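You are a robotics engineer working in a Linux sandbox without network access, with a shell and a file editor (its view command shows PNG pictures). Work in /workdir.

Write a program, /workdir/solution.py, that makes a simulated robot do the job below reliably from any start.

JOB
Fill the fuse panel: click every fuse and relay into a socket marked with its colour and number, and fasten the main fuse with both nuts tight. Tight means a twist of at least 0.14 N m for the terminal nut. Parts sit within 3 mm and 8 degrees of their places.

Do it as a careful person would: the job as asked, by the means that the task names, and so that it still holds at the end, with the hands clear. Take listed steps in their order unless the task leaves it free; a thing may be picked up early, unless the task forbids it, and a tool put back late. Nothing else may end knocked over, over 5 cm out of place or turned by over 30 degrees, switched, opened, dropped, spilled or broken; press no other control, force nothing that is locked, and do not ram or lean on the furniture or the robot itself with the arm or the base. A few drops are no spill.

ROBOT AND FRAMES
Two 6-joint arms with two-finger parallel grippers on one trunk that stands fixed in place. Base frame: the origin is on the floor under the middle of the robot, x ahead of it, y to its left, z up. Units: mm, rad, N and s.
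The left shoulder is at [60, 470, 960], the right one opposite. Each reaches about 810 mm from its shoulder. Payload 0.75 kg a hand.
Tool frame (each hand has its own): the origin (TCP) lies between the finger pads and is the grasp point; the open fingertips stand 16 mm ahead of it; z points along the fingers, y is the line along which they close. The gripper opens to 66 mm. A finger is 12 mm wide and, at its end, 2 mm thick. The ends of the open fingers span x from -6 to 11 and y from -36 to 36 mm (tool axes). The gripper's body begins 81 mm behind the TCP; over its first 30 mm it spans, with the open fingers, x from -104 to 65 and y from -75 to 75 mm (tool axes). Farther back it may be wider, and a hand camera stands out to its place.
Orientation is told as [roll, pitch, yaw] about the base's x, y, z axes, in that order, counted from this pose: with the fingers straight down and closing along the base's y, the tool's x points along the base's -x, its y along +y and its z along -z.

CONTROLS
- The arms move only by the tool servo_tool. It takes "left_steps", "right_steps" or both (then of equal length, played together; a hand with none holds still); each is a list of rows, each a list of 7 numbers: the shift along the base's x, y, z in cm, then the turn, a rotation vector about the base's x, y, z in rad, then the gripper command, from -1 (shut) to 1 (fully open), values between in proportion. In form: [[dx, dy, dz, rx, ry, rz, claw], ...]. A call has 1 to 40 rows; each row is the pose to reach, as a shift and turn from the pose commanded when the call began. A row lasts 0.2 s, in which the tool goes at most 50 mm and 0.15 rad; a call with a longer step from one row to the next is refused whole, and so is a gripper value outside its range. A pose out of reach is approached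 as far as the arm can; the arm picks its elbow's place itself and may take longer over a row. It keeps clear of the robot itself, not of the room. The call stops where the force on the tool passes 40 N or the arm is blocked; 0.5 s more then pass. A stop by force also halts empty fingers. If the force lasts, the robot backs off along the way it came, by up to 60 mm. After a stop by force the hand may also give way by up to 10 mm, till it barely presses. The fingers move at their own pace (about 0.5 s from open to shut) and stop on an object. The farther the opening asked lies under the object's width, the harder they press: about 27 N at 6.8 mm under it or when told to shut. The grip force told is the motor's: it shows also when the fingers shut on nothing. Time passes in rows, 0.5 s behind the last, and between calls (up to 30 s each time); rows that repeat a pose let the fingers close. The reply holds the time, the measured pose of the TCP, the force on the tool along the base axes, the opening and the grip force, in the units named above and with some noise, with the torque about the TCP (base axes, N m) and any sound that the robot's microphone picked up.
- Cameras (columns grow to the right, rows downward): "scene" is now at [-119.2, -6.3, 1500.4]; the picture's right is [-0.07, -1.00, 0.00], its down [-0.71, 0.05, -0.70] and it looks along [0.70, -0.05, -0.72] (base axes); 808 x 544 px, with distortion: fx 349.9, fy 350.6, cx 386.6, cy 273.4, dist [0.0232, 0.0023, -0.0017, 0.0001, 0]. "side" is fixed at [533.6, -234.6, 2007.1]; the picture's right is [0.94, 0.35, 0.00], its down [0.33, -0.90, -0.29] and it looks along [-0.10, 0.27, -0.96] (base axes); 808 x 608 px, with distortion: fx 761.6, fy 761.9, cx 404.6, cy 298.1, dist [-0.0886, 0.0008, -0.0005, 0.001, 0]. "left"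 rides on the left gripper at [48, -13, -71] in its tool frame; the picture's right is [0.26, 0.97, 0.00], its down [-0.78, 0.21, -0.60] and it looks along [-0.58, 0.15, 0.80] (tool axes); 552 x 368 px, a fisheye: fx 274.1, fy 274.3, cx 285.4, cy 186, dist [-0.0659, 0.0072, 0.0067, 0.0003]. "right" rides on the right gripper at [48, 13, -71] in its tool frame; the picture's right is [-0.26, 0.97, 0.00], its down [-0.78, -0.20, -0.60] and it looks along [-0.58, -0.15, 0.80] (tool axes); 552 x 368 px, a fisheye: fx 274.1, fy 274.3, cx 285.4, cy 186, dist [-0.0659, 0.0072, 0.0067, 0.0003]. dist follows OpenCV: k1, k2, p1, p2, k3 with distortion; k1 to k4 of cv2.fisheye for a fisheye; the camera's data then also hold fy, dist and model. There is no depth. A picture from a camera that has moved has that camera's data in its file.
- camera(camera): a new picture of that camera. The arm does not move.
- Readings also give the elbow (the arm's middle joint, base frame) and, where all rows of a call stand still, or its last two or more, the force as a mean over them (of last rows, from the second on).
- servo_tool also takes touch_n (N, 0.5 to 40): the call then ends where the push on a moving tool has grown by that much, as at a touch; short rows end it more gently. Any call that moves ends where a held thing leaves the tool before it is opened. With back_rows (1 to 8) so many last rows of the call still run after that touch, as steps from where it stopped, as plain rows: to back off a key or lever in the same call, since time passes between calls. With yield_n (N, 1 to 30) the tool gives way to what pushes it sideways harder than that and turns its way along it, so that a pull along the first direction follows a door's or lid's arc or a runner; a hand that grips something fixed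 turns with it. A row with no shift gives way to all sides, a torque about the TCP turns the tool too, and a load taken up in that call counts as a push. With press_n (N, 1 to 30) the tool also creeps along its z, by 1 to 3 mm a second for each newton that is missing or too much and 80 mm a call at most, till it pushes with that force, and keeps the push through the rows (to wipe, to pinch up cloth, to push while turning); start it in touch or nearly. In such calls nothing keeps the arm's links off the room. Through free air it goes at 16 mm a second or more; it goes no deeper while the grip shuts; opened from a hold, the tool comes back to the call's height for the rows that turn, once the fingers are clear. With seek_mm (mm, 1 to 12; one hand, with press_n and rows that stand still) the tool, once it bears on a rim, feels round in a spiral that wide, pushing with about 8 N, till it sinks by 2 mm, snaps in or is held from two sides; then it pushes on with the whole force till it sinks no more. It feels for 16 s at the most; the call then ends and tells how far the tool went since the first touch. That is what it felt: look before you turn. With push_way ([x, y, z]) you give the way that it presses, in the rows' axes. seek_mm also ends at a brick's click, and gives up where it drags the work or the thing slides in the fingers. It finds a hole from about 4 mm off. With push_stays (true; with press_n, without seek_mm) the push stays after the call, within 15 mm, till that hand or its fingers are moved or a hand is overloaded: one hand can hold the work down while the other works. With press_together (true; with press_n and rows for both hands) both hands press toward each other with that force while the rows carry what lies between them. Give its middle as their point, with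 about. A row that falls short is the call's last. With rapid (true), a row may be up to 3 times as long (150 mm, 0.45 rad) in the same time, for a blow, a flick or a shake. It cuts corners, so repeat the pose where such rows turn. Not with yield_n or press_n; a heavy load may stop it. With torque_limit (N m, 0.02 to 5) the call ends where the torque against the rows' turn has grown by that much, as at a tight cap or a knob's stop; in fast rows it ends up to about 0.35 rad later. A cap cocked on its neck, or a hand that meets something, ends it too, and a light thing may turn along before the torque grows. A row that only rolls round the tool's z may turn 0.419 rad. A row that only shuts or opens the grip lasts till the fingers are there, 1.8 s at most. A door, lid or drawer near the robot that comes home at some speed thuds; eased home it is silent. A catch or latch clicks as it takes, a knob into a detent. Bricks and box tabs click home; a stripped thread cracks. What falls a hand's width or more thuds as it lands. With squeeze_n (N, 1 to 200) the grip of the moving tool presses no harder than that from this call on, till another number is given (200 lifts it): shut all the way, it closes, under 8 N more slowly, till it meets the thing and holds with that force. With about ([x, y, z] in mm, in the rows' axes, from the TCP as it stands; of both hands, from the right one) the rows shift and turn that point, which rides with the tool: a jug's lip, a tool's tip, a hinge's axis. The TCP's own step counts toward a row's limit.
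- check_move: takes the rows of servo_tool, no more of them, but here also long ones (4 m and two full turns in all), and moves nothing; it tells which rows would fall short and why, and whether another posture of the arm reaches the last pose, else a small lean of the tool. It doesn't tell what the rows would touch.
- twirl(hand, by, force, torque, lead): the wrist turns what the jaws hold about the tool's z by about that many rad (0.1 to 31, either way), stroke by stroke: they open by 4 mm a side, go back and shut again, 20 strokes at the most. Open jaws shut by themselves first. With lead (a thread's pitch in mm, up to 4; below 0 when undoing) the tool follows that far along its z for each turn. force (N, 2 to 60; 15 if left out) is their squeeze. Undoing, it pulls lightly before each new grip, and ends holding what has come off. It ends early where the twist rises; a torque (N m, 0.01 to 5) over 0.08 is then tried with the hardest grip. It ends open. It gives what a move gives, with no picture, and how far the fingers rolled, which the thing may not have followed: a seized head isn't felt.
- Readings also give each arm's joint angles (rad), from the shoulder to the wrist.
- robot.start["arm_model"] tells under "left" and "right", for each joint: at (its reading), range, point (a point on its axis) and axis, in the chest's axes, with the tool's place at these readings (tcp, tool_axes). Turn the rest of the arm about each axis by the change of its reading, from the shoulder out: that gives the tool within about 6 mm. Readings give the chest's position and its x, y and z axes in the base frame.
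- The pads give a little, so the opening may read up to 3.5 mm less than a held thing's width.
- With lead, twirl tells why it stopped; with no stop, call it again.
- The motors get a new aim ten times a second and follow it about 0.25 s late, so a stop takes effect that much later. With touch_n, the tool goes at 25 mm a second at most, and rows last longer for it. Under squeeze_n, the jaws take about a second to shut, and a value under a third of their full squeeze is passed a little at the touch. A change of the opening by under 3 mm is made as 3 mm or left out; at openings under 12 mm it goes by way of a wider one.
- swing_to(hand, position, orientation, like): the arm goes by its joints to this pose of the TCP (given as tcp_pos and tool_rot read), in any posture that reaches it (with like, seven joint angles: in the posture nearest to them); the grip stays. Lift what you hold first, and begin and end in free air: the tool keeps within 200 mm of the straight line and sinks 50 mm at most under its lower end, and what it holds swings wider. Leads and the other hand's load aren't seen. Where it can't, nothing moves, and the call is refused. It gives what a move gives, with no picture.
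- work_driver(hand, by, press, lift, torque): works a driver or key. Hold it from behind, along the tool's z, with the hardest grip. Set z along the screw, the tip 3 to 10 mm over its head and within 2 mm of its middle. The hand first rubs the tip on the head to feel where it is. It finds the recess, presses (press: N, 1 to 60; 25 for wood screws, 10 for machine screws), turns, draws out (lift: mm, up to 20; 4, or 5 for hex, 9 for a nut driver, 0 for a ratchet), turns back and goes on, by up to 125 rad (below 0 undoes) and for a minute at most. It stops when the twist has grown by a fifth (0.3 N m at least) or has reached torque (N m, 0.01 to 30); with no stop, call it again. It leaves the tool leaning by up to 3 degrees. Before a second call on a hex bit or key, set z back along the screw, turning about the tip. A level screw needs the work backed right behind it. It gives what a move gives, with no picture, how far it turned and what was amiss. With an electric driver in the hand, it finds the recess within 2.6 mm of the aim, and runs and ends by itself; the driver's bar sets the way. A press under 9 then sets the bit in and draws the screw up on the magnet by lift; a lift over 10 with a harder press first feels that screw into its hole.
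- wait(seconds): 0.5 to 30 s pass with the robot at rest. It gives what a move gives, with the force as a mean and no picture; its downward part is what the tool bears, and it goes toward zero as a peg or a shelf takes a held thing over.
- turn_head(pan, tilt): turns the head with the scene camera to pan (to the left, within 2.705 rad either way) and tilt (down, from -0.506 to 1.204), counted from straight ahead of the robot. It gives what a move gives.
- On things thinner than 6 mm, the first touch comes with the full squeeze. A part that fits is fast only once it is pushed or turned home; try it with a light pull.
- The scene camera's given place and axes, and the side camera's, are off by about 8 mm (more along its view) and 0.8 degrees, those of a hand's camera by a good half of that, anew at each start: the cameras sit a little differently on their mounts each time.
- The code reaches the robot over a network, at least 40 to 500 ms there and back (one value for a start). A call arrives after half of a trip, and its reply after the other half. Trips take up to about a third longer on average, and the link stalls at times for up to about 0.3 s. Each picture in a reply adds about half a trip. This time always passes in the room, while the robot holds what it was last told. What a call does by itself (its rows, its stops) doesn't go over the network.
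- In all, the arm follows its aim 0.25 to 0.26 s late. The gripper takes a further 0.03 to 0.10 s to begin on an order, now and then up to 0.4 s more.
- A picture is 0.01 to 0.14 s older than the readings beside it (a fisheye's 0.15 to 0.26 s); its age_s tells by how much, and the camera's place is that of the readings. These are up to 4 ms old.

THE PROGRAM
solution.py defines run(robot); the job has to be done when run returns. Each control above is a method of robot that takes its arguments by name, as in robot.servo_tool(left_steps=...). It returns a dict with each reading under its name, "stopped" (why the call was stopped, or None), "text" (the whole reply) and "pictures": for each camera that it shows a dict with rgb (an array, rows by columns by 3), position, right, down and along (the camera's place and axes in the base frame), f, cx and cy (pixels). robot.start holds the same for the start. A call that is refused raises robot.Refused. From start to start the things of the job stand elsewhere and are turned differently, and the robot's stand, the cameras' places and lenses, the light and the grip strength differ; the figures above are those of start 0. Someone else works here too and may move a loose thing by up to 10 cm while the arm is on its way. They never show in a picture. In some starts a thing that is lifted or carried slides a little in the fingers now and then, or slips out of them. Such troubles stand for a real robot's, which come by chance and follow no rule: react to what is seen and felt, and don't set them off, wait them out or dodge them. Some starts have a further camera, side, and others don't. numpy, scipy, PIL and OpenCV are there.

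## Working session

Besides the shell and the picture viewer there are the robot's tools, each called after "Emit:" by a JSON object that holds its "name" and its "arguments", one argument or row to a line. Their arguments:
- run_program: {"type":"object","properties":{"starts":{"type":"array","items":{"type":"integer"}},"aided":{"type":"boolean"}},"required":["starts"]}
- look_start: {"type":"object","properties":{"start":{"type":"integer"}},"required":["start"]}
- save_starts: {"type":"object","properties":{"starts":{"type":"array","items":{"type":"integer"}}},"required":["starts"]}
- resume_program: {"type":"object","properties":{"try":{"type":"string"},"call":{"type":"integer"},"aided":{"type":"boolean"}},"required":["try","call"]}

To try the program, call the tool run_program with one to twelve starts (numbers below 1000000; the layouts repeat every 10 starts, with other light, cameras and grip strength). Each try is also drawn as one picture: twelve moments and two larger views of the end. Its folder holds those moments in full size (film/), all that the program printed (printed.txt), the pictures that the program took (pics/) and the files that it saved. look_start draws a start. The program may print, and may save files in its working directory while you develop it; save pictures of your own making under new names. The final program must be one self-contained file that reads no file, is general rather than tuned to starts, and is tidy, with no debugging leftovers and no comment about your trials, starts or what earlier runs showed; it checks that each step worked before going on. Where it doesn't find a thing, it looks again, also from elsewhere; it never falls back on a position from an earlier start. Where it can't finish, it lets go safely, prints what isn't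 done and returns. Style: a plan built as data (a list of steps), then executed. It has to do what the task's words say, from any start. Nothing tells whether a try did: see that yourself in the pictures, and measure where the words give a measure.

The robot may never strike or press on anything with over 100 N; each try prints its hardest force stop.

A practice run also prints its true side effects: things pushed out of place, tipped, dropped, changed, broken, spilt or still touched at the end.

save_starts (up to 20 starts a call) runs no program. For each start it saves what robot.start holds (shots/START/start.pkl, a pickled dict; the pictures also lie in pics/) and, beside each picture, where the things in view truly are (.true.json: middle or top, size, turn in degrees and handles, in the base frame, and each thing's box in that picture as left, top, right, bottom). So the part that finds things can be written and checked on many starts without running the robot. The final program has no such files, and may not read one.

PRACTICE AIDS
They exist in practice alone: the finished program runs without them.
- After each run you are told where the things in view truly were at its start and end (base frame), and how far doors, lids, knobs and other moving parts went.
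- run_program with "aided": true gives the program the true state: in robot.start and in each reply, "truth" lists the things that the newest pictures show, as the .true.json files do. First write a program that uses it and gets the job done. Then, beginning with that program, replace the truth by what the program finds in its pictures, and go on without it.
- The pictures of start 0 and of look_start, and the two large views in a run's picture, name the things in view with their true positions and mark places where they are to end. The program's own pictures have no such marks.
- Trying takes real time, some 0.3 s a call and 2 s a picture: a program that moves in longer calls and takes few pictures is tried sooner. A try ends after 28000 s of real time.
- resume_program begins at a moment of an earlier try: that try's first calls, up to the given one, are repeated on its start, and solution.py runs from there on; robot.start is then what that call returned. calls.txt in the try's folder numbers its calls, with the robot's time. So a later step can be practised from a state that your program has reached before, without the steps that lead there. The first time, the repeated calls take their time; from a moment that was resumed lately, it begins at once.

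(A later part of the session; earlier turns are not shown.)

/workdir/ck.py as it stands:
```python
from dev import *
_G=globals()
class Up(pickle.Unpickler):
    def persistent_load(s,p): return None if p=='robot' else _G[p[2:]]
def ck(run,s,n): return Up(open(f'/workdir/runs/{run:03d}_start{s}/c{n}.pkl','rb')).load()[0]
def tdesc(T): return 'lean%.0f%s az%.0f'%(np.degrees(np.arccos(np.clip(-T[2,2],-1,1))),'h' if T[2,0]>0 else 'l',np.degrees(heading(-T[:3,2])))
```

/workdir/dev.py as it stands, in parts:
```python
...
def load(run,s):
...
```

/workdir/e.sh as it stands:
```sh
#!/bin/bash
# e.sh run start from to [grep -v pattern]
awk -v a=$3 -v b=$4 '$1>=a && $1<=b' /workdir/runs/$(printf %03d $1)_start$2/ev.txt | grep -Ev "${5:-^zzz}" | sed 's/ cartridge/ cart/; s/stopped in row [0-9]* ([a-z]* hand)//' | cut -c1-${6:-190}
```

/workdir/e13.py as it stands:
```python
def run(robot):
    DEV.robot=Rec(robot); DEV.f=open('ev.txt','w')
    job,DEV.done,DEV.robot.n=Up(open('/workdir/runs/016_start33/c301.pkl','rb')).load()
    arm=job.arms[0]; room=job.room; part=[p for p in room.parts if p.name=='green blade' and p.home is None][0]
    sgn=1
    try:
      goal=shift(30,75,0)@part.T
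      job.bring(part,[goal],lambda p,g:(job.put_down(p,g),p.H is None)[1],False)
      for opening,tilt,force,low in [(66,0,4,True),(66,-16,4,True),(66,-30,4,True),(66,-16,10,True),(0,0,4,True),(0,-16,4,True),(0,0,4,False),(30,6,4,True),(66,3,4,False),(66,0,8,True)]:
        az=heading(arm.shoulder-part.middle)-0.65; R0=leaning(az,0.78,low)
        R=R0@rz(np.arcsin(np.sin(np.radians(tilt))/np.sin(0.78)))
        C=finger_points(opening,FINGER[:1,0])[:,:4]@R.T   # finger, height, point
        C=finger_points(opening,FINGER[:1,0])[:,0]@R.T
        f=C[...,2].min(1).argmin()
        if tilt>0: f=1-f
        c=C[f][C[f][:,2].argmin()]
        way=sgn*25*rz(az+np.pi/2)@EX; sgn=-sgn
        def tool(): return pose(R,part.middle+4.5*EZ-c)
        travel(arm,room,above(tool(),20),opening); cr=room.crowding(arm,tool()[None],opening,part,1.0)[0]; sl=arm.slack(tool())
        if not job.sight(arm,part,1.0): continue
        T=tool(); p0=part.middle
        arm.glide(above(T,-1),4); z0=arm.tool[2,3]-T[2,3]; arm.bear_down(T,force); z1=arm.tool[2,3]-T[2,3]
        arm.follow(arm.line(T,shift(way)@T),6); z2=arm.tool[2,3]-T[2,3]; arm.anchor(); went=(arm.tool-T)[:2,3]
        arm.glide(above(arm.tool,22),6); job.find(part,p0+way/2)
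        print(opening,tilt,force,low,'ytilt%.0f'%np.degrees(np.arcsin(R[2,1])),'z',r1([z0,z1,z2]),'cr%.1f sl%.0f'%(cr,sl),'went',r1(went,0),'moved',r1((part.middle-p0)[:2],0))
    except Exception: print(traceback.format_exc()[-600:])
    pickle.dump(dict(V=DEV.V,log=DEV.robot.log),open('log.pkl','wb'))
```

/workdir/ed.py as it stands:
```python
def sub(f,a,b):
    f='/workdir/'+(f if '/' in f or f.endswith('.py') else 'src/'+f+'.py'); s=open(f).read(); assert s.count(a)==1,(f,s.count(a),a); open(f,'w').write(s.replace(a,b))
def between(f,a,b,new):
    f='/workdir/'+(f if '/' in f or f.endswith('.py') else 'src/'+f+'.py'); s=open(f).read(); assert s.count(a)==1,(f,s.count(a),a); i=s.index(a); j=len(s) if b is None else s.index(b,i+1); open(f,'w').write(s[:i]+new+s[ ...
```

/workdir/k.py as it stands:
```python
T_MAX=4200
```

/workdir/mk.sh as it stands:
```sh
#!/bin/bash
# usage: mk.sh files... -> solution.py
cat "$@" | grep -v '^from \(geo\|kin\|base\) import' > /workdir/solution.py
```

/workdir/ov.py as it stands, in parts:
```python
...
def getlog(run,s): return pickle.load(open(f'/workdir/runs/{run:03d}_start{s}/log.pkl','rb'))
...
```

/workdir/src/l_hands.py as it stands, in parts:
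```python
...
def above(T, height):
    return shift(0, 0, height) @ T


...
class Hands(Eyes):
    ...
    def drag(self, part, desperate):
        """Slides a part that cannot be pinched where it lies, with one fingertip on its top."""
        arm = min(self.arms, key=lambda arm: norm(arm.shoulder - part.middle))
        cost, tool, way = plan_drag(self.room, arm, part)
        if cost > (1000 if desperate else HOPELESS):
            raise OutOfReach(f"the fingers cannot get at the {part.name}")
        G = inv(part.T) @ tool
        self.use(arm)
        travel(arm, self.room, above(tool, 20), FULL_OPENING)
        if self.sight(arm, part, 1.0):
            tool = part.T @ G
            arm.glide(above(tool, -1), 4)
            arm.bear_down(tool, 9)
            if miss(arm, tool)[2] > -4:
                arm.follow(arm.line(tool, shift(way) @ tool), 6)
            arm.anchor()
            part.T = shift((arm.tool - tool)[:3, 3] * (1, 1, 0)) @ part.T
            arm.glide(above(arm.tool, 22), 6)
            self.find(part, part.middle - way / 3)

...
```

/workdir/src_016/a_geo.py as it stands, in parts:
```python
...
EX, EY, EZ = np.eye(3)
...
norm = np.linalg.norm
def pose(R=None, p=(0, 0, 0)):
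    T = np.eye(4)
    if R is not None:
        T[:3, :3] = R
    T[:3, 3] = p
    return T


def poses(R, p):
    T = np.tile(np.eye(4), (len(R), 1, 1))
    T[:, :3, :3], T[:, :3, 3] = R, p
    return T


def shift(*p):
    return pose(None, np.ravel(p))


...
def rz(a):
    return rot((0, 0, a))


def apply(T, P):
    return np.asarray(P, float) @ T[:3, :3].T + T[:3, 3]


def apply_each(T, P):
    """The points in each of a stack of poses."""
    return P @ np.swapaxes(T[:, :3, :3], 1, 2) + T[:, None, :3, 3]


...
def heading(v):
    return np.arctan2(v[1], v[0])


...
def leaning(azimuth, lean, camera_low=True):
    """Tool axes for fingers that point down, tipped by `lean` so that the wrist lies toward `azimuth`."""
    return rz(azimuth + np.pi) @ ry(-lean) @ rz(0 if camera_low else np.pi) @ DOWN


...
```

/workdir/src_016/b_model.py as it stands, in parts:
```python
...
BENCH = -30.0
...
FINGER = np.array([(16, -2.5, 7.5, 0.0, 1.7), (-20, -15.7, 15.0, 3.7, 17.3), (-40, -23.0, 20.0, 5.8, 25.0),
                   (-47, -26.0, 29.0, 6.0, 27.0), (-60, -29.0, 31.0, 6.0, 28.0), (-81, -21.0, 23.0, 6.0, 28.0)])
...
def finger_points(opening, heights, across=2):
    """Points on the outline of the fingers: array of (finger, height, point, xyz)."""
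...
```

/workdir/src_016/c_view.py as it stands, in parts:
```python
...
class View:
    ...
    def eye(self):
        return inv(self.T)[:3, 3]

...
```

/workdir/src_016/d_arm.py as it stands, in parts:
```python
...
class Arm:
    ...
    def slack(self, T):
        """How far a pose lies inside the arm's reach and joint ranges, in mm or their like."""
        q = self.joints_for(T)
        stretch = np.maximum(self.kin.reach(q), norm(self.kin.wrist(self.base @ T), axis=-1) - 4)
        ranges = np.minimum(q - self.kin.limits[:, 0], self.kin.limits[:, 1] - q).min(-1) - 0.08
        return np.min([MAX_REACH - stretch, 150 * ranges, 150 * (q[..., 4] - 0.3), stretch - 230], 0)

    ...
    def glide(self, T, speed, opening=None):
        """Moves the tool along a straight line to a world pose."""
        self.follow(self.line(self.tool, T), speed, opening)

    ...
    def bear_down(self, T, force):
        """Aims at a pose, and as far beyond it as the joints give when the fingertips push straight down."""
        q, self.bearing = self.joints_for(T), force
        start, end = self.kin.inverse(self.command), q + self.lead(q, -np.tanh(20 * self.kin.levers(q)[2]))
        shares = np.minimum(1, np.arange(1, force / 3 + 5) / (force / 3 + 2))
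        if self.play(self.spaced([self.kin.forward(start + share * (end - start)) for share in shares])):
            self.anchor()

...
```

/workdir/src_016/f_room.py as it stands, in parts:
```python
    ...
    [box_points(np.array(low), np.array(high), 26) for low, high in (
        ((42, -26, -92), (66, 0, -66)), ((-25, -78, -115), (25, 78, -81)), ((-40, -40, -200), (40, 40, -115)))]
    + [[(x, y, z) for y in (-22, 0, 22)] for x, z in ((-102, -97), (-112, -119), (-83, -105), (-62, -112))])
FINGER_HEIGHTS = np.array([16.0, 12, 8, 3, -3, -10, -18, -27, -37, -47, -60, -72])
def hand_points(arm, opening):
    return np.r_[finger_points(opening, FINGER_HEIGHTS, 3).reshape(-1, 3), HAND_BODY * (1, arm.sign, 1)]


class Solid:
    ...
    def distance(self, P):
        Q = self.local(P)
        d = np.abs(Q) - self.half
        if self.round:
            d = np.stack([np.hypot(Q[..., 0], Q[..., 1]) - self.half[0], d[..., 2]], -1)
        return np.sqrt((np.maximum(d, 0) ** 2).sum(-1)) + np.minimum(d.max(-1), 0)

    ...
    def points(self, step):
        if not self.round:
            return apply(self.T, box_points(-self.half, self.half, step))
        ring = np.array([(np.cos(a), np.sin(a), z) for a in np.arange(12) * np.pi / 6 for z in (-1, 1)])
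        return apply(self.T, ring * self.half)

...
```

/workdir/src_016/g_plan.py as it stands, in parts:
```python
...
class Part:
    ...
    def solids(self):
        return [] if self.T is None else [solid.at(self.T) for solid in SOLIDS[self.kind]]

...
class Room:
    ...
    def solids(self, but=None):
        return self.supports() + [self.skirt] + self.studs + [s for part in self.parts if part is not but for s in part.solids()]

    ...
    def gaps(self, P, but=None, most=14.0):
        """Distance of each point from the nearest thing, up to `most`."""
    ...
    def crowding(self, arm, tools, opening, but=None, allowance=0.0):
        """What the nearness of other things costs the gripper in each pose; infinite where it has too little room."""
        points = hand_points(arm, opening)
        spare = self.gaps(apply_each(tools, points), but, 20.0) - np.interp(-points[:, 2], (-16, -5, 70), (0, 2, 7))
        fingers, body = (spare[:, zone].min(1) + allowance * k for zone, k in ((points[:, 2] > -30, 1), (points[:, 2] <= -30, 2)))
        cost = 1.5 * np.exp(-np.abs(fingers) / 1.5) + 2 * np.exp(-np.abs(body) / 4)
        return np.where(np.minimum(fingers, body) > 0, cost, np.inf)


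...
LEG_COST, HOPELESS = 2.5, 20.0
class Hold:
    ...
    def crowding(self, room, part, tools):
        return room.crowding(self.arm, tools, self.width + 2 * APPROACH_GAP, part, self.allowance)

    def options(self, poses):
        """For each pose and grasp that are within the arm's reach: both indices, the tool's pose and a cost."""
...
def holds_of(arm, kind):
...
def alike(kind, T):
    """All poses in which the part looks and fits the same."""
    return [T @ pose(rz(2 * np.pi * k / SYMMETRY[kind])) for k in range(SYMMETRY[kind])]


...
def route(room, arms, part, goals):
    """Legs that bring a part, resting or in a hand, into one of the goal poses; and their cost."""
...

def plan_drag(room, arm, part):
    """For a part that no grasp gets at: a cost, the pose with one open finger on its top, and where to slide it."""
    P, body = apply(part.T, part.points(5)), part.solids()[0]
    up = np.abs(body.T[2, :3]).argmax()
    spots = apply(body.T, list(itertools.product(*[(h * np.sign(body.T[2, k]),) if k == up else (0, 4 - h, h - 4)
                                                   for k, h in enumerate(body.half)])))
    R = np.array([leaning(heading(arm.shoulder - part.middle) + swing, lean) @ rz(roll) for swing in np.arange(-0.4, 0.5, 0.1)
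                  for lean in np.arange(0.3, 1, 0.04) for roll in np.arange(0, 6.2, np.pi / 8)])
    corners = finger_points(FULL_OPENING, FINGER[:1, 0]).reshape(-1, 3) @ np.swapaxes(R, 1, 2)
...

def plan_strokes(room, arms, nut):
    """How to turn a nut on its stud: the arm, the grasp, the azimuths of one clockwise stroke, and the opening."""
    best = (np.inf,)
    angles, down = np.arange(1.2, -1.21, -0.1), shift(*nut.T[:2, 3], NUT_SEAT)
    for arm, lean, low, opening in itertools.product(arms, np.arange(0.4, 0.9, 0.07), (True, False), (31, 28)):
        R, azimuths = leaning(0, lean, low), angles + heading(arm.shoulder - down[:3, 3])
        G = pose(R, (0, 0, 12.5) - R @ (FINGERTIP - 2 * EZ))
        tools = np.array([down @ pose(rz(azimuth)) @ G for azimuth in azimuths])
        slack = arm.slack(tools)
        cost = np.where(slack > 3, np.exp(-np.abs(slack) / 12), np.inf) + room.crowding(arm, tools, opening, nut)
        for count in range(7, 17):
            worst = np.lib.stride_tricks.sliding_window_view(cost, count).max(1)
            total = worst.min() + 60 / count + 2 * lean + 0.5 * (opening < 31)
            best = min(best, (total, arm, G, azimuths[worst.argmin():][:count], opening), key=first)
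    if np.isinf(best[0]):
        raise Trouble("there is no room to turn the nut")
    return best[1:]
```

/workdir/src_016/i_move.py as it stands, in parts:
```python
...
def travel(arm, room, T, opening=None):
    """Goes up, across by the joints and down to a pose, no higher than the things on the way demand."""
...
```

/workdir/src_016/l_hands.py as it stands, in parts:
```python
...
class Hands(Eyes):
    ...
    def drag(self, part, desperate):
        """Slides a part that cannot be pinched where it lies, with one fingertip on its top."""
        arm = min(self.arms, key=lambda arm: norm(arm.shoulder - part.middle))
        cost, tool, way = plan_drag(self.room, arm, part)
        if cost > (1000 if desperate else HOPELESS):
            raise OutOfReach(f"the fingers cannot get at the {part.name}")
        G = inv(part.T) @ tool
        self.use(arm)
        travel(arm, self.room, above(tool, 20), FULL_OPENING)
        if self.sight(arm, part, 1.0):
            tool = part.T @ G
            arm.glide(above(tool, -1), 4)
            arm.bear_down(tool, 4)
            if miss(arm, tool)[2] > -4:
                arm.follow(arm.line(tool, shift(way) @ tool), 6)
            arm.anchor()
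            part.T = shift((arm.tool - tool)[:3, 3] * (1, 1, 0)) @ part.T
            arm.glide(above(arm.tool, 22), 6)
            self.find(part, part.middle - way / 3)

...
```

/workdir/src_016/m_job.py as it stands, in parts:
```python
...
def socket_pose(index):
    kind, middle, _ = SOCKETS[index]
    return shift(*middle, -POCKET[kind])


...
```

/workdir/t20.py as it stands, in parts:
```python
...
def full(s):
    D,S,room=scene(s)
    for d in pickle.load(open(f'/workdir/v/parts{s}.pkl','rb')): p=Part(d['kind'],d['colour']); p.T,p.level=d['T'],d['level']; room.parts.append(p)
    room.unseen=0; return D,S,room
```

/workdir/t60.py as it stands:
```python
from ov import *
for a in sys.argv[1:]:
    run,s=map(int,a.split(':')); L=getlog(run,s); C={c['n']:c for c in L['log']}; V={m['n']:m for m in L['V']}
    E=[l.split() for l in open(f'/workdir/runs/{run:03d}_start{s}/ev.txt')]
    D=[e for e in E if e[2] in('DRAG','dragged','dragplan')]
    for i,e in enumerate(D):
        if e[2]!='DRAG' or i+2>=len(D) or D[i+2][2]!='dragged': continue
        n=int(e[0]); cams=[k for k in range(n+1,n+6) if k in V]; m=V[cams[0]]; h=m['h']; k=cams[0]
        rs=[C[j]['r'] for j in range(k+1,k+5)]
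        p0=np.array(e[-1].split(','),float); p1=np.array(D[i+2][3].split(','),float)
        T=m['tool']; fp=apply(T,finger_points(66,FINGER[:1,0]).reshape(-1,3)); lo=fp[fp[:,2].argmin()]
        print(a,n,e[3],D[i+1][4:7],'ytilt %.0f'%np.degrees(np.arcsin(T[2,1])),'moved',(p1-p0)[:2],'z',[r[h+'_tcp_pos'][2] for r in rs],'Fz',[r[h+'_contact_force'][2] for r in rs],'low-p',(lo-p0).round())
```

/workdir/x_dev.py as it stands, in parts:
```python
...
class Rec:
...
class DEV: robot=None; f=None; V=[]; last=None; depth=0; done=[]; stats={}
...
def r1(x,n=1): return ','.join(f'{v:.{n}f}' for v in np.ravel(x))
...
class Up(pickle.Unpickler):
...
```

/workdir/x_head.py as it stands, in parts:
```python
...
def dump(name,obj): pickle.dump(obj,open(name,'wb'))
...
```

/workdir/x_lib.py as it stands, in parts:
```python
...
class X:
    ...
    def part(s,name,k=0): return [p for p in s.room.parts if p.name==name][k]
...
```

Emit:
{"name": "resume_program", "arguments": {
  "try": "016_start33",
  "call": 301
}}

```text
start 33: the program ran to its end; ended at 899 s after 50 calls; force stops 0; side effects: none; picture: runs/022_start33/film.png
truly, at the start (base frame, mm): main fuse middle [545.0, 200.0, 826.0], turned -15.0 degrees; green blade fuse middle [544.0, 320.0, 804.0], turned 163.0 degrees; yellow blade fuse middle [456.0, 181.0, 804.0], turned -27.0 degrees; blue blade fuse middle [500.0, 318.0, 804.0], turned -25.0 degrees; orange blade fuse middle [458.0, 110.0, 804.0], turned 118.0 degrees; yellow blade fuse middle [702.0, 108.0, 804.0], turned -55.0 degrees; red blade fuse middle [553.0, 411.0, 804.0], turned -49.0 degrees; green blade fuse middle [646.0, 382.0, 804.0], turned -88.0 degrees; orange blade fuse middle [589.0, 331.0, 804.0],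 turned -46.0 degrees; pink cartridge fuse middle [553.0, -159.0, 819.0], turned -93.0 degrees; yellow cartridge fuse middle [602.0, -257.0, 819.0], turned -93.0 degrees; green cartridge fuse middle [497.0, -204.0, 819.0], turned -93.0 degrees; pink cartridge fuse middle [548.0, -255.0, 819.0], turned -93.0 degrees; red cartridge fuse middle [607.0, -161.0, 819.0], turned -93.0 degrees; black relay middle [494.0, -252.0, 825.0], turned -93.0 degrees; white relay middle [604.0, -209.0, 825.0], turned -93.0 degrees
truly, at the end (base frame, mm): main fuse middle [554.0, 197.0, 826.0], turned -19.0 degrees; green blade fuse middle [544.0, 320.0, 804.0], turned 163.0 degrees; yellow blade fuse middle [528.0, 22.0, 828.0], turned -88.0 degrees; blue blade fuse middle [526.0, 80.0, 828.0], turned -88.0 degrees; orange blade fuse middle [531.0, -65.0, 828.0], turned 92.0 degrees; yellow blade fuse middle [701.0, 110.0, 804.0], turned -58.0 degrees; red blade fuse middle [529.0, -7.0, 828.0], turned -88.0 degrees; green blade fuse middle [530.0, -36.0, 829.0], turned -88.0 degrees; orange blade fuse middle [527.0, 51.0, 828.0], turned -88.0 degrees; pink cartridge fuse middle [553.0, -159.0, 819.0], turned -93.0 degrees; yellow cartridge fuse middle [602.0, -257.0, 819.0], turned -93.0 degrees; green cartridge fuse middle [497.0, -204.0, 819.0], turned -93.0 degrees; pink cartridge fuse middle [548.0, -255.0, 819.0], turned -93.0 degrees; red cartridge fuse middle [607.0, -161.0, 819.0], turned -93.0 degrees; black relay middle [494.0, -252.0, 825.0], turned -93.0 degrees; white relay middle [604.0, -209.0, 825.0], turned -93.0 degrees
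193 MB 11 steps 899 s 169 real {'DRAG': 4, 'FIND': 4, 'TRACKFAIL': 4, 'rebase': 2, 'TROUBLE': 1, 'BACKOFF': 1, 'FAILED': 1}
```

```bash
cd /workdir && ./e.sh 22 33 300 999 'stock|undetected' 170; python t60.py 22:33
```

```text
301 0 STEP click a blade into socket 2
301 0 DRAG yellow blade 126,71,-25
301 0 dragplan 6.9 lean47l az138 -6,60,0 sl1
303 748 track yellow blade 45/58 -0.4,0.3,-0.0 0.0,-0.2,-2.5 panel 70/92 -1.5,0.2,1.2
308 759 FIND yellow blade 118,102,-25
313 776 TRACKFAIL yellow blade 14/174 1.6,1.4,0.1 -0.0,-0.0,-3.8 panel 256/264 -0.7,-0.9,-0.4
313 776 detect yellow blade 1.25 126,71,-25 -0.00,1.00,0.00
313 776 found 126,71,-25 -0.00,1.00,0.00 True
313 776 dragged 126,71,-25
313 776 DRAG yellow blade 126,71,-25
313 776 dragplan 7.2 lean47l az138 -6,60,0 sl2
315 787 track yellow blade 55/69 -0.2,0.9,0.6 0.0,-0.2,-2.0 panel 55/73 -0.6,0.7,-0.1
320 799 FIND yellow blade 117,103,-24
325 816 TRACKFAIL yellow blade 15/174 2.8,1.2,-0.2 0.0,-0.0,-1.7 panel 247/258 -0.9,-1.4,-0.6
325 816 detect yellow blade 1.24 130,67,-24 0.00,1.00,0.00
325 816 found 130,67,-24 0.00,1.00,0.00 True
325 816 dragged 130,67,-24
325 816 DRAG yellow blade 130,67,-24
325 816 dragplan 7.2 lean47l az132 -7,70,0 sl4
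327 827 track yellow blade 52/68 -0.1,1.2,-0.4 0.0,-0.1,-0.8 panel 70/95 0.1,1.3,0.8
332 838 FIND yellow blade 122,106,-25
334 844 rebase -1.4,1.8,-0.3 0.2,0.2,1.3
337 856 TRACKFAIL yellow blade 14/174 -1.7,0.7,-0.4 -0.0,-0.0,-2.8 panel 248/259 -2.7,-3.4,-1.8
337 856 detect yellow blade 1.23 129,68,-24 0.00,1.00,0.00
337 856 found 129,68,-24 0.00,1.00,0.00 True
337 856 dragged 129,68,-24
337 856 DRAG yellow blade 129,68,-24
337 856 dragplan 6.1 lean47l az137 -6,60,0 sl3
339 866 track yellow blade 60/78 0.5,-0.1,0.4 0.0,-0.2,-2.3 panel 52/71 -1.2,0.2,0.4
344 877 FIND yellow blade 119,99,-24
349 894 rebase -1.5,0.8,-0.5 0.1,0.2,0.5
349 894 TRACKFAIL yellow blade 13/174 3.7,-0.0,0.0 0.0,-0.0,-1.4 panel 245/256 -1.8,-1.1,-1.2
349 894 detect yellow blade 0.93 133,65,-23 0.00,1.00,0.00
349 894 found 133,65,-23 0.00,1.00,0.00 True
349 894 dragged 133,65,-23
349 894 TROUBLE the yellow blade does not come within reach
349 894 BACKOFF op 65.7
351 899 FAILED click a blade into socket 2 the yellow blade does not come within reach
22:33 301 yellow ['lean47l', 'az138', '-6,60,0'] ytilt -16 moved [0. 0.] z [842.9, 838.8, 836.0, 836.5] Fz [2.6, 13.2, 2.7, -0.8] low-p [-3.  0. 24.]
22:33 313 yellow ['lean47l', 'az138', '-6,60,0'] ytilt -16 moved [ 4. -4.] z [840.2, 839.0, 835.8, 836.0] Fz [3.8, 13.5, 1.8, 0.7] low-p [ 1. -2. 28.]
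22:33 325 yellow ['lean47l', 'az132', '-7,70,0'] ytilt -16 moved [-1.  1.] z [840.0, 838.2, 835.6, 836.3] Fz [3.5, 14.5, 3.1, 0.6] low-p [-5.  4. 26.]
22:33 337 yellow ['lean47l', 'az137', '-6,60,0'] ytilt -16 moved [ 4. -3.] z [840.6, 839.0, 834.6, 834.8] Fz [3.6, 14.0, 1.5, 0.1] low-p [ 0. -1. 25.]
```

```bash
cd /workdir && cat > t61.py <<'EOF'
from ck import *
for n in (301,706):
    job=ck(16,33,n); room=job.room; arm=job.arms[0]; arm.local=np.eye(4)
    p=[p for p in room.parts if p.name=='yellow blade' and p.home is None][0]
    t=time.time(); r=plan_drag(room,arm,p); c,T,w=r[:3]; op=r[3] if len(r)>3 else 66
    print(n,round(c,1),round(time.time()-t),'s')
    if T is None: continue
    print(tdesc(T),'ytilt%.0f'%np.degrees(np.arcsin(T[2,1])),w.round(),op,'sl',arm.slack(T).round())
    pts=hand_points(arm,op)
    for s in (0,.25,.5,1):
        g=room.gaps(apply(shift(s*w)@T,pts),p,20.); k=np.argsort(g)[:3]; print(s,[(g[i].round(1),pts[i].round().tolist()) for i in k])
EOF
python t61.py
```

```text
301 6.4 3 s
lean47l az138 ytilt-16 [-6. 60.  0.] 66 sl 3.0
0 [(np.float64(4.2), [29.0, 50.0, -47.0]), (np.float64(4.8), [29.0, 60.0, -47.0]), (np.float64(6.0), [66.0, 0.0, -66.0])]
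0.25 [(np.float64(6.0), [66.0, 0.0, -66.0]), (np.float64(7.1), [29.0, 39.0, -47.0]), (np.float64(7.2), [9.0, -38.0, 8.0])]
0.5 [(np.float64(6.0), [66.0, 0.0, -66.0]), (np.float64(6.1), [9.0, -38.0, 8.0]), (np.float64(6.3), [9.0, -36.0, 8.0])]
1 [(np.float64(4.3), [9.0, -34.0, 8.0]), (np.float64(4.4), [9.0, -36.0, 8.0]), (np.float64(4.7), [9.0, -38.0, 8.0])]
706 59.5 1 s
lean56l az127 ytilt-36 [-7.  7.  0.] 66 sl 1.0
0 [(np.float64(6.3), [29.0, 39.0, -47.0]), (np.float64(8.4), [31.0, 39.0, -60.0]), (np.float64(9.3), [42.0, 0.0, -66.0])]
0.25 [(np.float64(4.6), [29.0, 39.0, -47.0]), (np.float64(9.5), [25.0, 78.0, -81.0]), (np.float64(9.7), [31.0, 39.0, -60.0])]
0.5 [(np.float64(3.1), [29.0, 39.0, -47.0]), (np.float64(9.5), [25.0, 78.0, -81.0]), (np.float64(10.2), [8.0, 35.0, 16.0])]
1 [(np.float64(4.7), [29.0, 39.0, -47.0]), (np.float64(7.3), [31.0, 61.0, -60.0]), (np.float64(9.5), [25.0, 78.0, -81.0])]
```

```bash
cd /workdir && python - <<'EOF'
s=open('e13.py').read()
a=s.index("for opening,tilt,force,low in ["); b=s.index(":\n",a)
s=s[:a]+"for opening,tilt,force,low,d in [(66,-30,4,True,0),(66,-30,4,True,180),(66,-16,4,True,0),(66,0,4,True,180),(66,0,4,True,0),(66,-30,2,True,180),(0,0,4,True,0),(66,0,2,True,180),(66,-30,8,True,0),(66,16,4,True,180),(66,16,4,True,0)]"+s[b:]
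s=s.replace("way=sgn*25*rz(az+np.pi/2)@EX","way=25*rz(az+np.radians(d))@EX").replace("if tilt>0: f=1-f","pass").replace("print(opening,tilt,force,low,","print(opening,tilt,force,d,")
open('e13.py','w').write(s)
EOF
./mk.sh src/*.py x_dev.py k.py e13.py
```

```text
(no output)
```

Emit:
{"name": "resume_program", "arguments": {
  "try": "016_start33",
  "call": 301
}}

```text
start 33: the program ran to its end; ended at 1030 s after 135 calls; force stops 0; side effects: none; picture: runs/023_start33/film.png
truly, at the start (base frame, mm): main fuse middle [545.0, 200.0, 826.0], turned -15.0 degrees; green blade fuse middle [544.0, 320.0, 804.0], turned 163.0 degrees; yellow blade fuse middle [456.0, 181.0, 804.0], turned -27.0 degrees; blue blade fuse middle [500.0, 318.0, 804.0], turned -25.0 degrees; orange blade fuse middle [458.0, 110.0, 804.0], turned 118.0 degrees; yellow blade fuse middle [702.0, 108.0, 804.0], turned -55.0 degrees; red blade fuse middle [553.0, 411.0, 804.0], turned -49.0 degrees; green blade fuse middle [646.0, 382.0, 804.0], turned -88.0 degrees; orange blade fuse middle [589.0, 331.0, 804.0], turned -46.0 degrees; pink cartridge fuse middle [553.0, -159.0, 819.0], turned -93.0 degrees; yellow cartridge fuse middle [602.0, -257.0, 819.0], turned -93.0 degrees; green cartridge fuse middle [497.0, -204.0, 819.0], turned -93.0 degrees; pink cartridge fuse middle [548.0, -255.0, 819.0], turned -93.0 degrees; red cartridge fuse middle [607.0, -161.0, 819.0], turned -93.0 degrees; black relay middle [494.0, -252.0, 825.0], turned -93.0 degrees; white relay middle [604.0, -209.0, 825.0], turned -93.0 degrees
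truly, at the end (base frame, mm): main fuse middle [554.0, 194.0, 826.0], turned -21.0 degrees; green blade fuse middle [569.0, 406.0, 804.0], turned 159.0 degrees; yellow blade fuse middle [531.0, 21.0, 828.0], turned -90.0 degrees; blue blade fuse middle [531.0, 79.0, 828.0], turned -90.0 degrees; orange blade fuse middle [531.0, -66.0, 828.0], turned 90.0 degrees; yellow blade fuse middle [702.0, 108.0, 804.0], turned -55.0 degrees; red blade fuse middle [530.0, -8.0, 828.0], turned -90.0 degrees; green blade fuse middle [531.0, -37.0, 829.0], turned -90.0 degrees; orange blade fuse middle [531.0, 50.0, 828.0], turned -90.0 degrees; pink cartridge fuse middle [553.0, -159.0, 819.0], turned -93.0 degrees; yellow cartridge fuse middle [602.0, -257.0, 819.0], turned -93.0 degrees; green cartridge fuse middle [497.0, -204.0, 819.0], turned -93.0 degrees; pink cartridge fuse middle [548.0, -255.0, 819.0], turned -93.0 degrees; red cartridge fuse middle [607.0, -161.0, 819.0], turned -93.0 degrees; black relay middle [494.0, -252.0, 825.0], turned -93.0 degrees; white relay middle [604.0, -209.0, 825.0], turned -93.0 degrees
66 -30 4 0 ytilt-30 z 1.1,0.2,1.0 cr0.0 sl33 went -18,15 moved -18,13
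66 -30 4 180 ytilt-30 z 0.7,0.3,0.6 cr0.1 sl32 went 21,-13 moved 21,-14
66 -16 4 0 ytilt-16 z 0.8,-0.2,0.4 cr0.1 sl31 went -18,15 moved -19,15
66 0 4 180 ytilt0 z 0.9,-0.2,0.0 cr0.0 sl45 went 19,-13 moved 19,-14
66 0 4 0 ytilt0 z 0.1,-0.4,0.2 cr0.0 sl46 went -17,15 moved -18,13
66 -30 2 180 ytilt-30 z 0.5,0.1,0.5 cr0.0 sl33 went 20,-15 moved 20,-16
0 0 4 0 ytilt0 z 1.3,1.0,1.3 cr0.0 sl38 went -17,15 moved -18,14
66 0 2 180 ytilt0 z 0.4,-0.1,0.4 cr0.0 sl45 went 19,-16 moved 18,-15
66 -30 8 0 ytilt-30 z 0.1,-0.7,-0.4 cr0.0 sl34 went -18,14 moved -19,13
66 16 4 180 ytilt16 z 0.3,-0.3,0.0 cr0.0 sl44 went 18,-14 moved 18,-13
66 16 4 0 ytilt16 z 0.8,0.0,0.5 cr0.0 sl45 went -18,14 moved -17,15
```

```bash
cd /workdir && cat > e16.py <<'EOF'
def run(robot):
    DEV.robot=Rec(robot); DEV.f=open('ev.txt','w')
    job,DEV.done,DEV.robot.n=Up(open('/workdir/runs/016_start33/c301.pkl','rb')).load()
    arm=job.arms[0]; room=job.room; out=[]
    try:
      for low,lean,tilt in [(True,35,0),(True,56,0),(True,56,-15),(True,56,15),(True,56,-28),(True,56,28),(True,66,0),(True,66,-15),(True,66,15),(True,66,-30),(True,66,30),(True,78,0),(True,78,-18),(True,78,18),
                            (False,35,0),(False,56,0),(False,56,-20),(False,56,20),(False,66,0),(False,60,-45),(False,60,45),(True,60,-45),(True,60,45),(True,60,-60),(True,35,0)]:
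        best=None; pts=hand_points(arm,0)
        for az in np.radians(range(120,240,10)):
          for x in (20,60,100):
            R=leaning(az,np.radians(lean),low)@rz(np.arcsin(np.clip(np.sin(np.radians(tilt))/np.sin(np.radians(lean)),-1,1)))
            T=pose(R,(x,385,0)); T=shift(0,0,BENCH-apply(T,pts)[:,2].min())@T; P=apply(T,pts)
            if P[:,1].min()<285 or P[:,1].max()>480: continue
            sl=min(arm.slack(T),arm.slack(above(T,40)))
            if best is None or sl>best[0]: best=(sl,T)
        if best is None or best[0]<3: print(low,lean,tilt,'no'); continue
        T=best[1]; travel(arm,room,above(T,28),0); arm.glide(above(T,14),5); arm.glide(above(T,-8),3)
        P=apply(arm.tool,pts); k=P[:,2].argmin(); d=-arm.tool[2,:3]; out.append((d,arm.tool[2,3]-BENCH))
        print(int(low),lean,tilt,'d',r1(d,2),'support %.1f model %.1f'%(arm.tool[2,3]-BENCH,(pts@d).max()),r1(pts[k],0),'F%.1f'%arm.reply['left_contact_force'][2])
        arm.glide(above(T,28),8)
    except Exception: print(traceback.format_exc()[-600:])
    pickle.dump(out,open('/workdir/v/support.pkl','wb'))
EOF
./mk.sh src/*.py x_dev.py k.py e16.py
```

```text
(no output)
```

Emit:
{"name": "resume_program", "arguments": {
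  "try": "016_start33",
  "call": 301
}}

```text
start 33: the program ran to its end; ended at 887 s after 62 calls; force stops 1, the hardest at 40 N; side effects: none; picture: runs/024_start33/film.png
truly, at the start (base frame, mm): main fuse middle [545.0, 200.0, 826.0], turned -15.0 degrees; green blade fuse middle [544.0, 320.0, 804.0], turned 163.0 degrees; yellow blade fuse middle [456.0, 181.0, 804.0], turned -27.0 degrees; blue blade fuse middle [500.0, 318.0, 804.0], turned -25.0 degrees; orange blade fuse middle [458.0, 110.0, 804.0], turned 118.0 degrees; yellow blade fuse middle [702.0, 108.0, 804.0], turned -55.0 degrees; red blade fuse middle [553.0, 411.0, 804.0], turned -49.0 degrees; green blade fuse middle [646.0, 382.0, 804.0], turned -88.0 degrees; orange blade fuse middle [589.0, 331.0, 804.0], turned -46.0 degrees; pink cartridge fuse middle [553.0, -159.0, 819.0], turned -93.0 degrees; yellow cartridge fuse middle [602.0, -257.0, 819.0], turned -93.0 degrees; green cartridge fuse middle [497.0, -204.0, 819.0], turned -93.0 degrees; pink cartridge fuse middle [548.0, -255.0, 819.0], turned -93.0 degrees; red cartridge fuse middle [607.0, -161.0, 819.0], turned -93.0 degrees; black relay middle [494.0, -252.0, 825.0], turned -93.0 degrees; white relay middle [604.0, -209.0, 825.0], turned -93.0 degrees
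truly, at the end (base frame, mm): main fuse middle [554.0, 194.0, 826.0], turned -21.0 degrees; green blade fuse middle [544.0, 320.0, 804.0], turned 163.0 degrees; yellow blade fuse middle [531.0, 21.0, 828.0], turned -90.0 degrees; blue blade fuse middle [531.0, 79.0, 828.0], turned -90.0 degrees; orange blade fuse middle [531.0, -66.0, 828.0], turned 90.0 degrees; yellow blade fuse middle [702.0, 108.0, 804.0], turned -55.0 degrees; red blade fuse middle [530.0, -8.0, 828.0], turned -90.0 degrees; green blade fuse middle [531.0, -37.0, 829.0], turned -90.0 degrees; orange blade fuse middle [531.0, 50.0, 828.0], turned -90.0 degrees; pink cartridge fuse middle [553.0, -159.0, 819.0], turned -93.0 degrees; yellow cartridge fuse middle [602.0, -257.0, 819.0], turned -93.0 degrees; green cartridge fuse middle [497.0, -204.0, 819.0], turned -93.0 degrees; pink cartridge fuse middle [548.0, -255.0, 819.0], turned -93.0 degrees; red cartridge fuse middle [607.0, -161.0, 819.0], turned -93.0 degrees; black relay middle [494.0, -252.0, 825.0], turned -93.0 degrees; white relay middle [604.0, -209.0, 825.0], turned -93.0 degrees
1 35 0 d 0.58,-0.00,0.81 support 18.2 model 17.4 8,-2,16 F11.8
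1 56 0 d 0.84,0.00,0.54 support 15.9 model 19.4 66,0,-66 F12.2
True 56 -15 no
1 56 15 d 0.79,-0.26,0.55 support 16.1 model 22.3 66,-26,-66 F5.0
True 56 -28 no
1 56 28 d 0.69,-0.47,0.55 support 15.5 model 21.2 66,-26,-66 F8.1
1 66 0 d 0.92,0.00,0.40 support 25.8 model 34.2 66,0,-66 F5.4
1 66 -15 d 0.88,0.26,0.40 support 23.6 model 31.3 66,0,-66 F4.6
1 66 15 d 0.88,-0.26,0.40 support 30.0 model 38.3 66,-26,-66 F3.5
1 66 -30 d 0.77,0.50,0.40 support 19.5 model 26.1 25,78,-81 F5.7
1 66 30 d 0.77,-0.50,0.40 support 29.3 model 37.4 66,-26,-66 F5.0
1 78 0 d 0.98,0.00,0.20 support 46.4 model 51.7 66,0,-66 F7.1
True 78 -18 no
True 78 18 no
0 35 0 d -0.58,0.00,0.81 support 15.6 model 14.5 -2,2,16 F12.5
0 56 0 d -0.84,-0.00,0.55 support 34.9 model 32.2 -102,-22,-97 F29.1
0 56 -20 d -0.76,-0.35,0.55 support 32.3 model 31.6 -102,-22,-97 F22.4
0 56 20 d -0.75,0.35,0.56 support 31.0 model 30.4 -102,22,-97 F25.1
,14),5); arm.glide(above(T,-8),3)
                                                                         ~~~~~~~~~^^^^^^^^^^^^^^^
  File "solution.py", line 665, in glide
    self.follow(self.line(self.tool, T), speed, opening)
    ~~~~~~~~~~~^^^^^^^^^^^^^^^^^^^^^^^^^^^^^^^^^^^^^^^^^
  File "solution.py", line 647, in follow
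    raise Trouble(f"the {self.side} arm was stopped: {stopped}")
<run_path>.Trouble: the left arm was stopped: stopped in row 9 (left hand): the force on the tool passed its limit at 40 N (the readings are from after the stop); the commanded pose is now the measured one
```

```bash
cd /workdir && cat runs/024_start33/printed.txt | head -12
```

```text
1 35 0 d 0.58,-0.00,0.81 support 18.2 model 17.4 8,-2,16 F11.8
1 56 0 d 0.84,0.00,0.54 support 15.9 model 19.4 66,0,-66 F12.2
True 56 -15 no
1 56 15 d 0.79,-0.26,0.55 support 16.1 model 22.3 66,-26,-66 F5.0
True 56 -28 no
1 56 28 d 0.69,-0.47,0.55 support 15.5 model 21.2 66,-26,-66 F8.1
1 66 0 d 0.92,0.00,0.40 support 25.8 model 34.2 66,0,-66 F5.4
1 66 -15 d 0.88,0.26,0.40 support 23.6 model 31.3 66,0,-66 F4.6
1 66 15 d 0.88,-0.26,0.40 support 30.0 model 38.3 66,-26,-66 F3.5
1 66 -30 d 0.77,0.50,0.40 support 19.5 model 26.1 25,78,-81 F5.7
1 66 30 d 0.77,-0.50,0.40 support 29.3 model 37.4 66,-26,-66 F5.0
1 78 0 d 0.98,0.00,0.20 support 46.4 model 51.7 66,0,-66 F7.1
```

```bash
cd /workdir && cat > t62.py <<'EOF'
from ck import *
from ov import getlog
job=ck(16,33,301); room=job.room; arm=job.arms[0]
p=[p for p in room.parts if p.name=='yellow blade' and p.home is None][0]
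L=getlog(20,33)
D=finger_points(66,np.arange(16,-81,-1.),14).reshape(-1,3); C=hand_points(arm,66)
for m in L['V'][:7]:
    T=m['tool']; o=[]
    for pts in (D,C):
        P=apply(T,pts); g=room.panel.distance(P); k=g.argmin(); o+=[g[k].round(1),pts[k].round(),P[k].round()]
    P=apply(T,D); g=p.solids()[0].distance(P); k=g.argmin()
    print(m['n'],*o,'| blade',g[k].round(1),D[k].round(),P[k].round(1))
EOF
python t62.py
```

```text
303 21.7 [ 29.  60. -47.] [ 84. 126.  22.] 21.7 [ 29.  60. -47.] [ 84. 126.  22.] | blade 20.5 [ 8. 35. 16.] [123.9  70.5   0.4]
305 6.1 [ 29.  50. -47.] [ 84. 116.   6.] 6.1 [ 29.  50. -47.] [ 84. 116.   6.] | blade 2.7 [ 8. 35. 16.] [125.9  68.4 -17.5]
307 4.5 [ 29.  50. -47.] [ 83. 117.   4.] 4.5 [ 29.  50. -47.] [ 83. 117.   4.] | blade 0.6 [ 8. 35. 16.] [125.2  69.3 -19.5]
309 5.0 [ 29.  50. -47.] [ 82. 125.   5.] 5.0 [ 29.  50. -47.] [ 82. 125.   5.] | blade 0.8 [ 8. 35. 16.] [124.1  76.4 -19.4]
311 4.5 [  9. -38.   9.] [86. 25.  4.] 4.6 [  9. -36.   8.] [86. 27.  4.] | blade -0.1 [ 8. 35. 16.] [123.9  82.1 -20.2]
313 -0.5 [  9. -38.   8.] [83. 32. -1.] -0.5 [  9. -38.   8.] [83. 32. -1.] | blade 0.8 [-2. 33. 16.] [126.7  85.8 -19.4]
315 -0.4 [  9. -38.   8.] [82. 37. -0.] -0.4 [  9. -38.   8.] [82. 37. -0.] | blade 5.3 [-2. 33. 16.] [127.1  91.6 -18.3]
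```

```bash
cd /workdir && python - <<'EOF'
from ed import *
sub('src/l_hands.py','arm.bear_down(tool, 9)','arm.bear_down(tool, 4)')
sub('src/f_room.py',"""        ((42, -26, -92), (66, 0, -66)), ((-25, -78, -115), (25, 78, -81)), ((-40, -40, -200), (40, 40, -115)))]
    + [[(x, y, z) for y in (-22, 0, 22)] for x, z in ((-102, -97), (-112, -119), (-83, -105), (-62, -112))])""",
"""        ((42, -26, -92), (58, 0, -69)), ((-25, -78, -115), (25, 78, -81)), ((-40, -40, -200), (40, 40, -115)))]
    + [[(66, y, z) for y in (-26, -13, 0) for z in (-84, -105)]]
    + [[(x, y, z) for y in (-22, 0, 22)] for x, z in ((-104, -97), (-112, -119), (-83, -105), (-62, -112))])""")
sub('src/g_plan.py',"""        spare = self.gaps(apply_each(tools, points), but, 20.0) - np.interp(-points[:, 2], (-16, -5, 70), (0, 2, 7))
""","""        margin = np.interp(-points[:, 2], (-16, -5, 27, 45), (0, 2, 4, 7.5))
        spare = self.gaps(apply_each(tools, points), but, 20.0) - margin
""")
between('src/g_plan.py','def plan_drag(','def plan_strokes(','''def plan_drag(room, arm, part, opening):
    """For a part that no grasp gets at: a cost, the pose with a fingertip on its top, and where to slide it."""
    P, body = apply(part.T, part.points(5)), part.solids()[0]
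    up = np.abs(body.T[2, :3]).argmax()
    spots = apply(body.T, list(itertools.product(*[(h * np.sign(body.T[2, k]),) if k == up else (0, 5 - h, h - 5)
                                                   for k, h in enumerate(body.half)])))
    R = np.array([leaning(heading(arm.shoulder - part.middle) + swing, lean) @ rz(roll) for swing in np.arange(-0.4, 0.5, 0.1)
                  for lean in np.arange(0.3, 1.1, 0.04) for roll in np.arange(0, 6.2, np.pi / 8)])
    corners = finger_points(opening, FINGER[:1, 0]).reshape(-1, 3) @ np.swapaxes(R, 1, 2)
    lowest = corners[np.arange(len(R)), corners[..., 2].argmin(1)]
    tools = np.concatenate([poses(R, spot - lowest) for spot in spots])
    costs = np.repeat(norm((spots - part.middle)[:, :2], axis=1) / 4, len(R)) + tools[:, 2, 2]

    def effort(T):
        slack = arm.slack(T)
        cost = np.where(slack > 0, 2 * np.exp(-np.abs(slack) / 8), np.inf)
        cost[slack > 0] += 2 * room.crowding(arm, shift(0, 0, -2) @ T[slack > 0], opening, part)
        return cost

    total = costs + effort(tools)
    handy = np.argsort(total)[:min(30, np.isfinite(total).sum())]
    tools, costs, obstacles, best = tools[handy], costs[handy], room.solids(part)[1:], (np.inf, None, None)
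    gap = min(2.0, min(solid.distance(P).min() for solid in obstacles) - 0.5)
    for angle in np.radians(range(0, 360, 12)) if len(tools) else ():
        way, worst = rz(angle) @ EX, effort(tools)
        for length in range(10, 131, 10):
            move, end = shift(length * way), part.middle + length * way
            worst = np.maximum(worst, effort(move @ tools))
            if (np.isinf(worst.min()) or room.area.distance(end) > max(-30, room.area.distance(part.middle))
                    or min(solid.distance(P + length * way).min() for solid in obstacles) < gap):
                break
            grasping = [HOPELESS + norm(arm.shoulder - end) / 20]
            for hold in holds_of(arm, part.kind):
                _, _, reached, cost = hold.options((move @ part.T)[None])
                grasping += list(cost + hold.crowding(room, part, reached))
            k = (worst + costs).argmin()
            best = min(best, (min(grasping) + (worst + costs)[k] / 2 + length / 60, tools[k], length * way), key=first)
    return best


''')
EOF
cat > t61.py <<'EOF'
from ck import *
for n in (301,706):
  for op in (0,22,44,66):
    job=ck(16,33,n); room=job.room; arm=job.arms[0]; arm.local=np.eye(4)
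    p=[p for p in room.parts if p.name=='yellow blade' and p.home is None][0]
    t=time.time(); c,T,w=plan_drag(room,arm,p,op)
    print(n,op,round(c,1),round(time.time()-t),'s',end=' ')
    if T is None: print(); continue
    print(tdesc(T),'ytilt%.0f'%np.degrees(np.arcsin(T[2,1])),w.round(),'sl',arm.slack(T).round(),'spot',(apply(T,finger_points(op,FINGER[:1,0]).reshape(-1,3))[apply(T,finger_points(op,FINGER[:1,0]).reshape(-1,3))[:,2].argmin()]-p.middle).round())
    pts=hand_points(arm,op); o=[]
    for s in (0,.25,.5,1):
        g=room.gaps(apply(shift(s*w)@T,pts),p,20.); k=g.argmin(); o+=[float(g[k].round(1)),pts[k].round().astype(int).tolist()]
    print('   ',*o)
  print(route(room,job.arms,p,alike('blade',socket_pose(1)))[1])
EOF
python t61.py
```

```text
301 0 inf 1 s 
301 22 inf 1 s 
301 44 inf 1 s 
301 66 10.7 2 s lean49l az127 ytilt-17 [ 6. 60.  0.] sl 4.0 spot [ 4. 10.  5.]
    4.2 [8, -36, 12] 5.3 [9, -36, 8] 5.9 [9, -38, 8] 8.0 [9, -38, 8]
inf
706 0 inf 1 s 
706 22 inf 1 s 
706 44 inf 0 s 
706 66 inf 0 s 
inf
```

```bash
cd /workdir && cat > t63.py <<'EOF'
from ck import *
from scipy.optimize import minimize
job=ck(16,33,int(sys.argv[1])); room=job.room; arm=job.arms[0]; arm.local=np.eye(4)
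p=[p for p in room.parts if p.name=='yellow blade' and p.home is None][0]
rng=np.random.default_rng(0); az0=heading(arm.shoulder-p.middle)
def ev(X,spot,op):
    R=np.array([leaning(az0+a,l)@rz(r) for a,l,r in X]); pts=hand_points(arm,op)
    C=finger_points(op,FINGER[:1,0]).reshape(-1,3)@np.swapaxes(R,1,2); lo=C[np.arange(len(R)),C[...,2].argmin(1)]
    T=poses(R,p.middle+spot-lo); sl=arm.slack(T); ok=sl>-3; sp=np.full(len(T),-99.); who=np.zeros((len(T),3))
    g=room.gaps(apply_each(T[ok],pts),p,20.)-np.interp(-pts[:,2],(-16,-5,27,45),(0,2,4,7.5)); sp[ok]=g.min(1); who[ok]=pts[g.argmin(1)]
    return np.minimum(sl+2,sp),sl,sp,who,T
for spot in ((0,0,4.5),(-3,4,4.5),(4,10,4.5)):
  for op in (0,30,66):
    X=rng.uniform((-.6,.6,-np.pi),(.6,1.15,np.pi),(5000,3)); out=[]
    v=ev(X,spot,op)[0]
    for side in (np.abs(X[:,2])<1.57,np.abs(X[:,2])>=1.57):
        Y=X[side]; w=v[side]
        for it in range(4):
            top=Y[np.argsort(-w)[:8]]; Y=np.r_[top,np.repeat(top,40,0)+rng.normal(size=(320,3))*(.05,.03,.12)/(it+1)]; w,sl,sp,who,T=ev(Y,spot,op)
        k=w.argmax(); out.append(f'{tdesc(T[k])} roll{np.degrees(Y[k,2]):.0f} sl{sl[k]:.1f} spare{sp[k]:.1f} {who[k].round().astype(int).tolist()}')
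    print(spot,op,' | '.join(out))
EOF
python t63.py 301
```

```text
(0, 0, 4.5) 0 lean44l az148 roll-11 sl-1.9 spare0.1 [58, 0, -69] | lean42h az140 roll-106 sl-3.0 spare-1.1 [0, 78, -81]
(0, 0, 4.5) 30 lean44l az144 roll-11 sl-1.0 spare0.9 [29, 32, -47] | lean42h az147 roll-180 sl-3.0 spare-2.8 [-104, 22, -97]
(0, 0, 4.5) 66 lean42l az165 roll0 sl-0.7 spare1.3 [58, -26, -69] | lean44h az130 roll157 sl-1.7 spare0.2 [-104, -22, -97]
(-3, 4, 4.5) 0 lean43l az140 roll-7 sl0.1 spare2.1 [58, 0, -69] | lean41h az140 roll-106 sl-1.5 spare0.3 [-1, 24, -37]
(-3, 4, 4.5) 30 lean42l az158 roll0 sl-0.1 spare1.7 [17, -35, -27] | lean41h az143 roll159 sl-2.6 spare-0.5 [-104, 0, -97]
(-3, 4, 4.5) 66 lean41l az166 roll0 sl0.4 spare2.4 [17, -53, -27] | lean44h az126 roll154 sl-0.5 spare1.4 [-104, -22, -97]
(4, 10, 4.5) 0 lean45l az141 roll-11 sl-0.0 spare1.8 [58, -26, -69] | lean46h az133 roll-134 sl-1.2 spare0.6 [-1, 24, -37]
(4, 10, 4.5) 30 lean50l az127 roll-20 sl0.3 spare2.2 [29, 21, -47] | lean41h az158 roll-180 sl-2.0 spare-0.1 [-104, 0, -97]
(4, 10, 4.5) 66 lean50l az123 roll-26 sl1.6 spare3.5 [58, 0, -69] | lean45h az130 roll151 sl-0.9 spare1.1 [-26, -39, -47]
```

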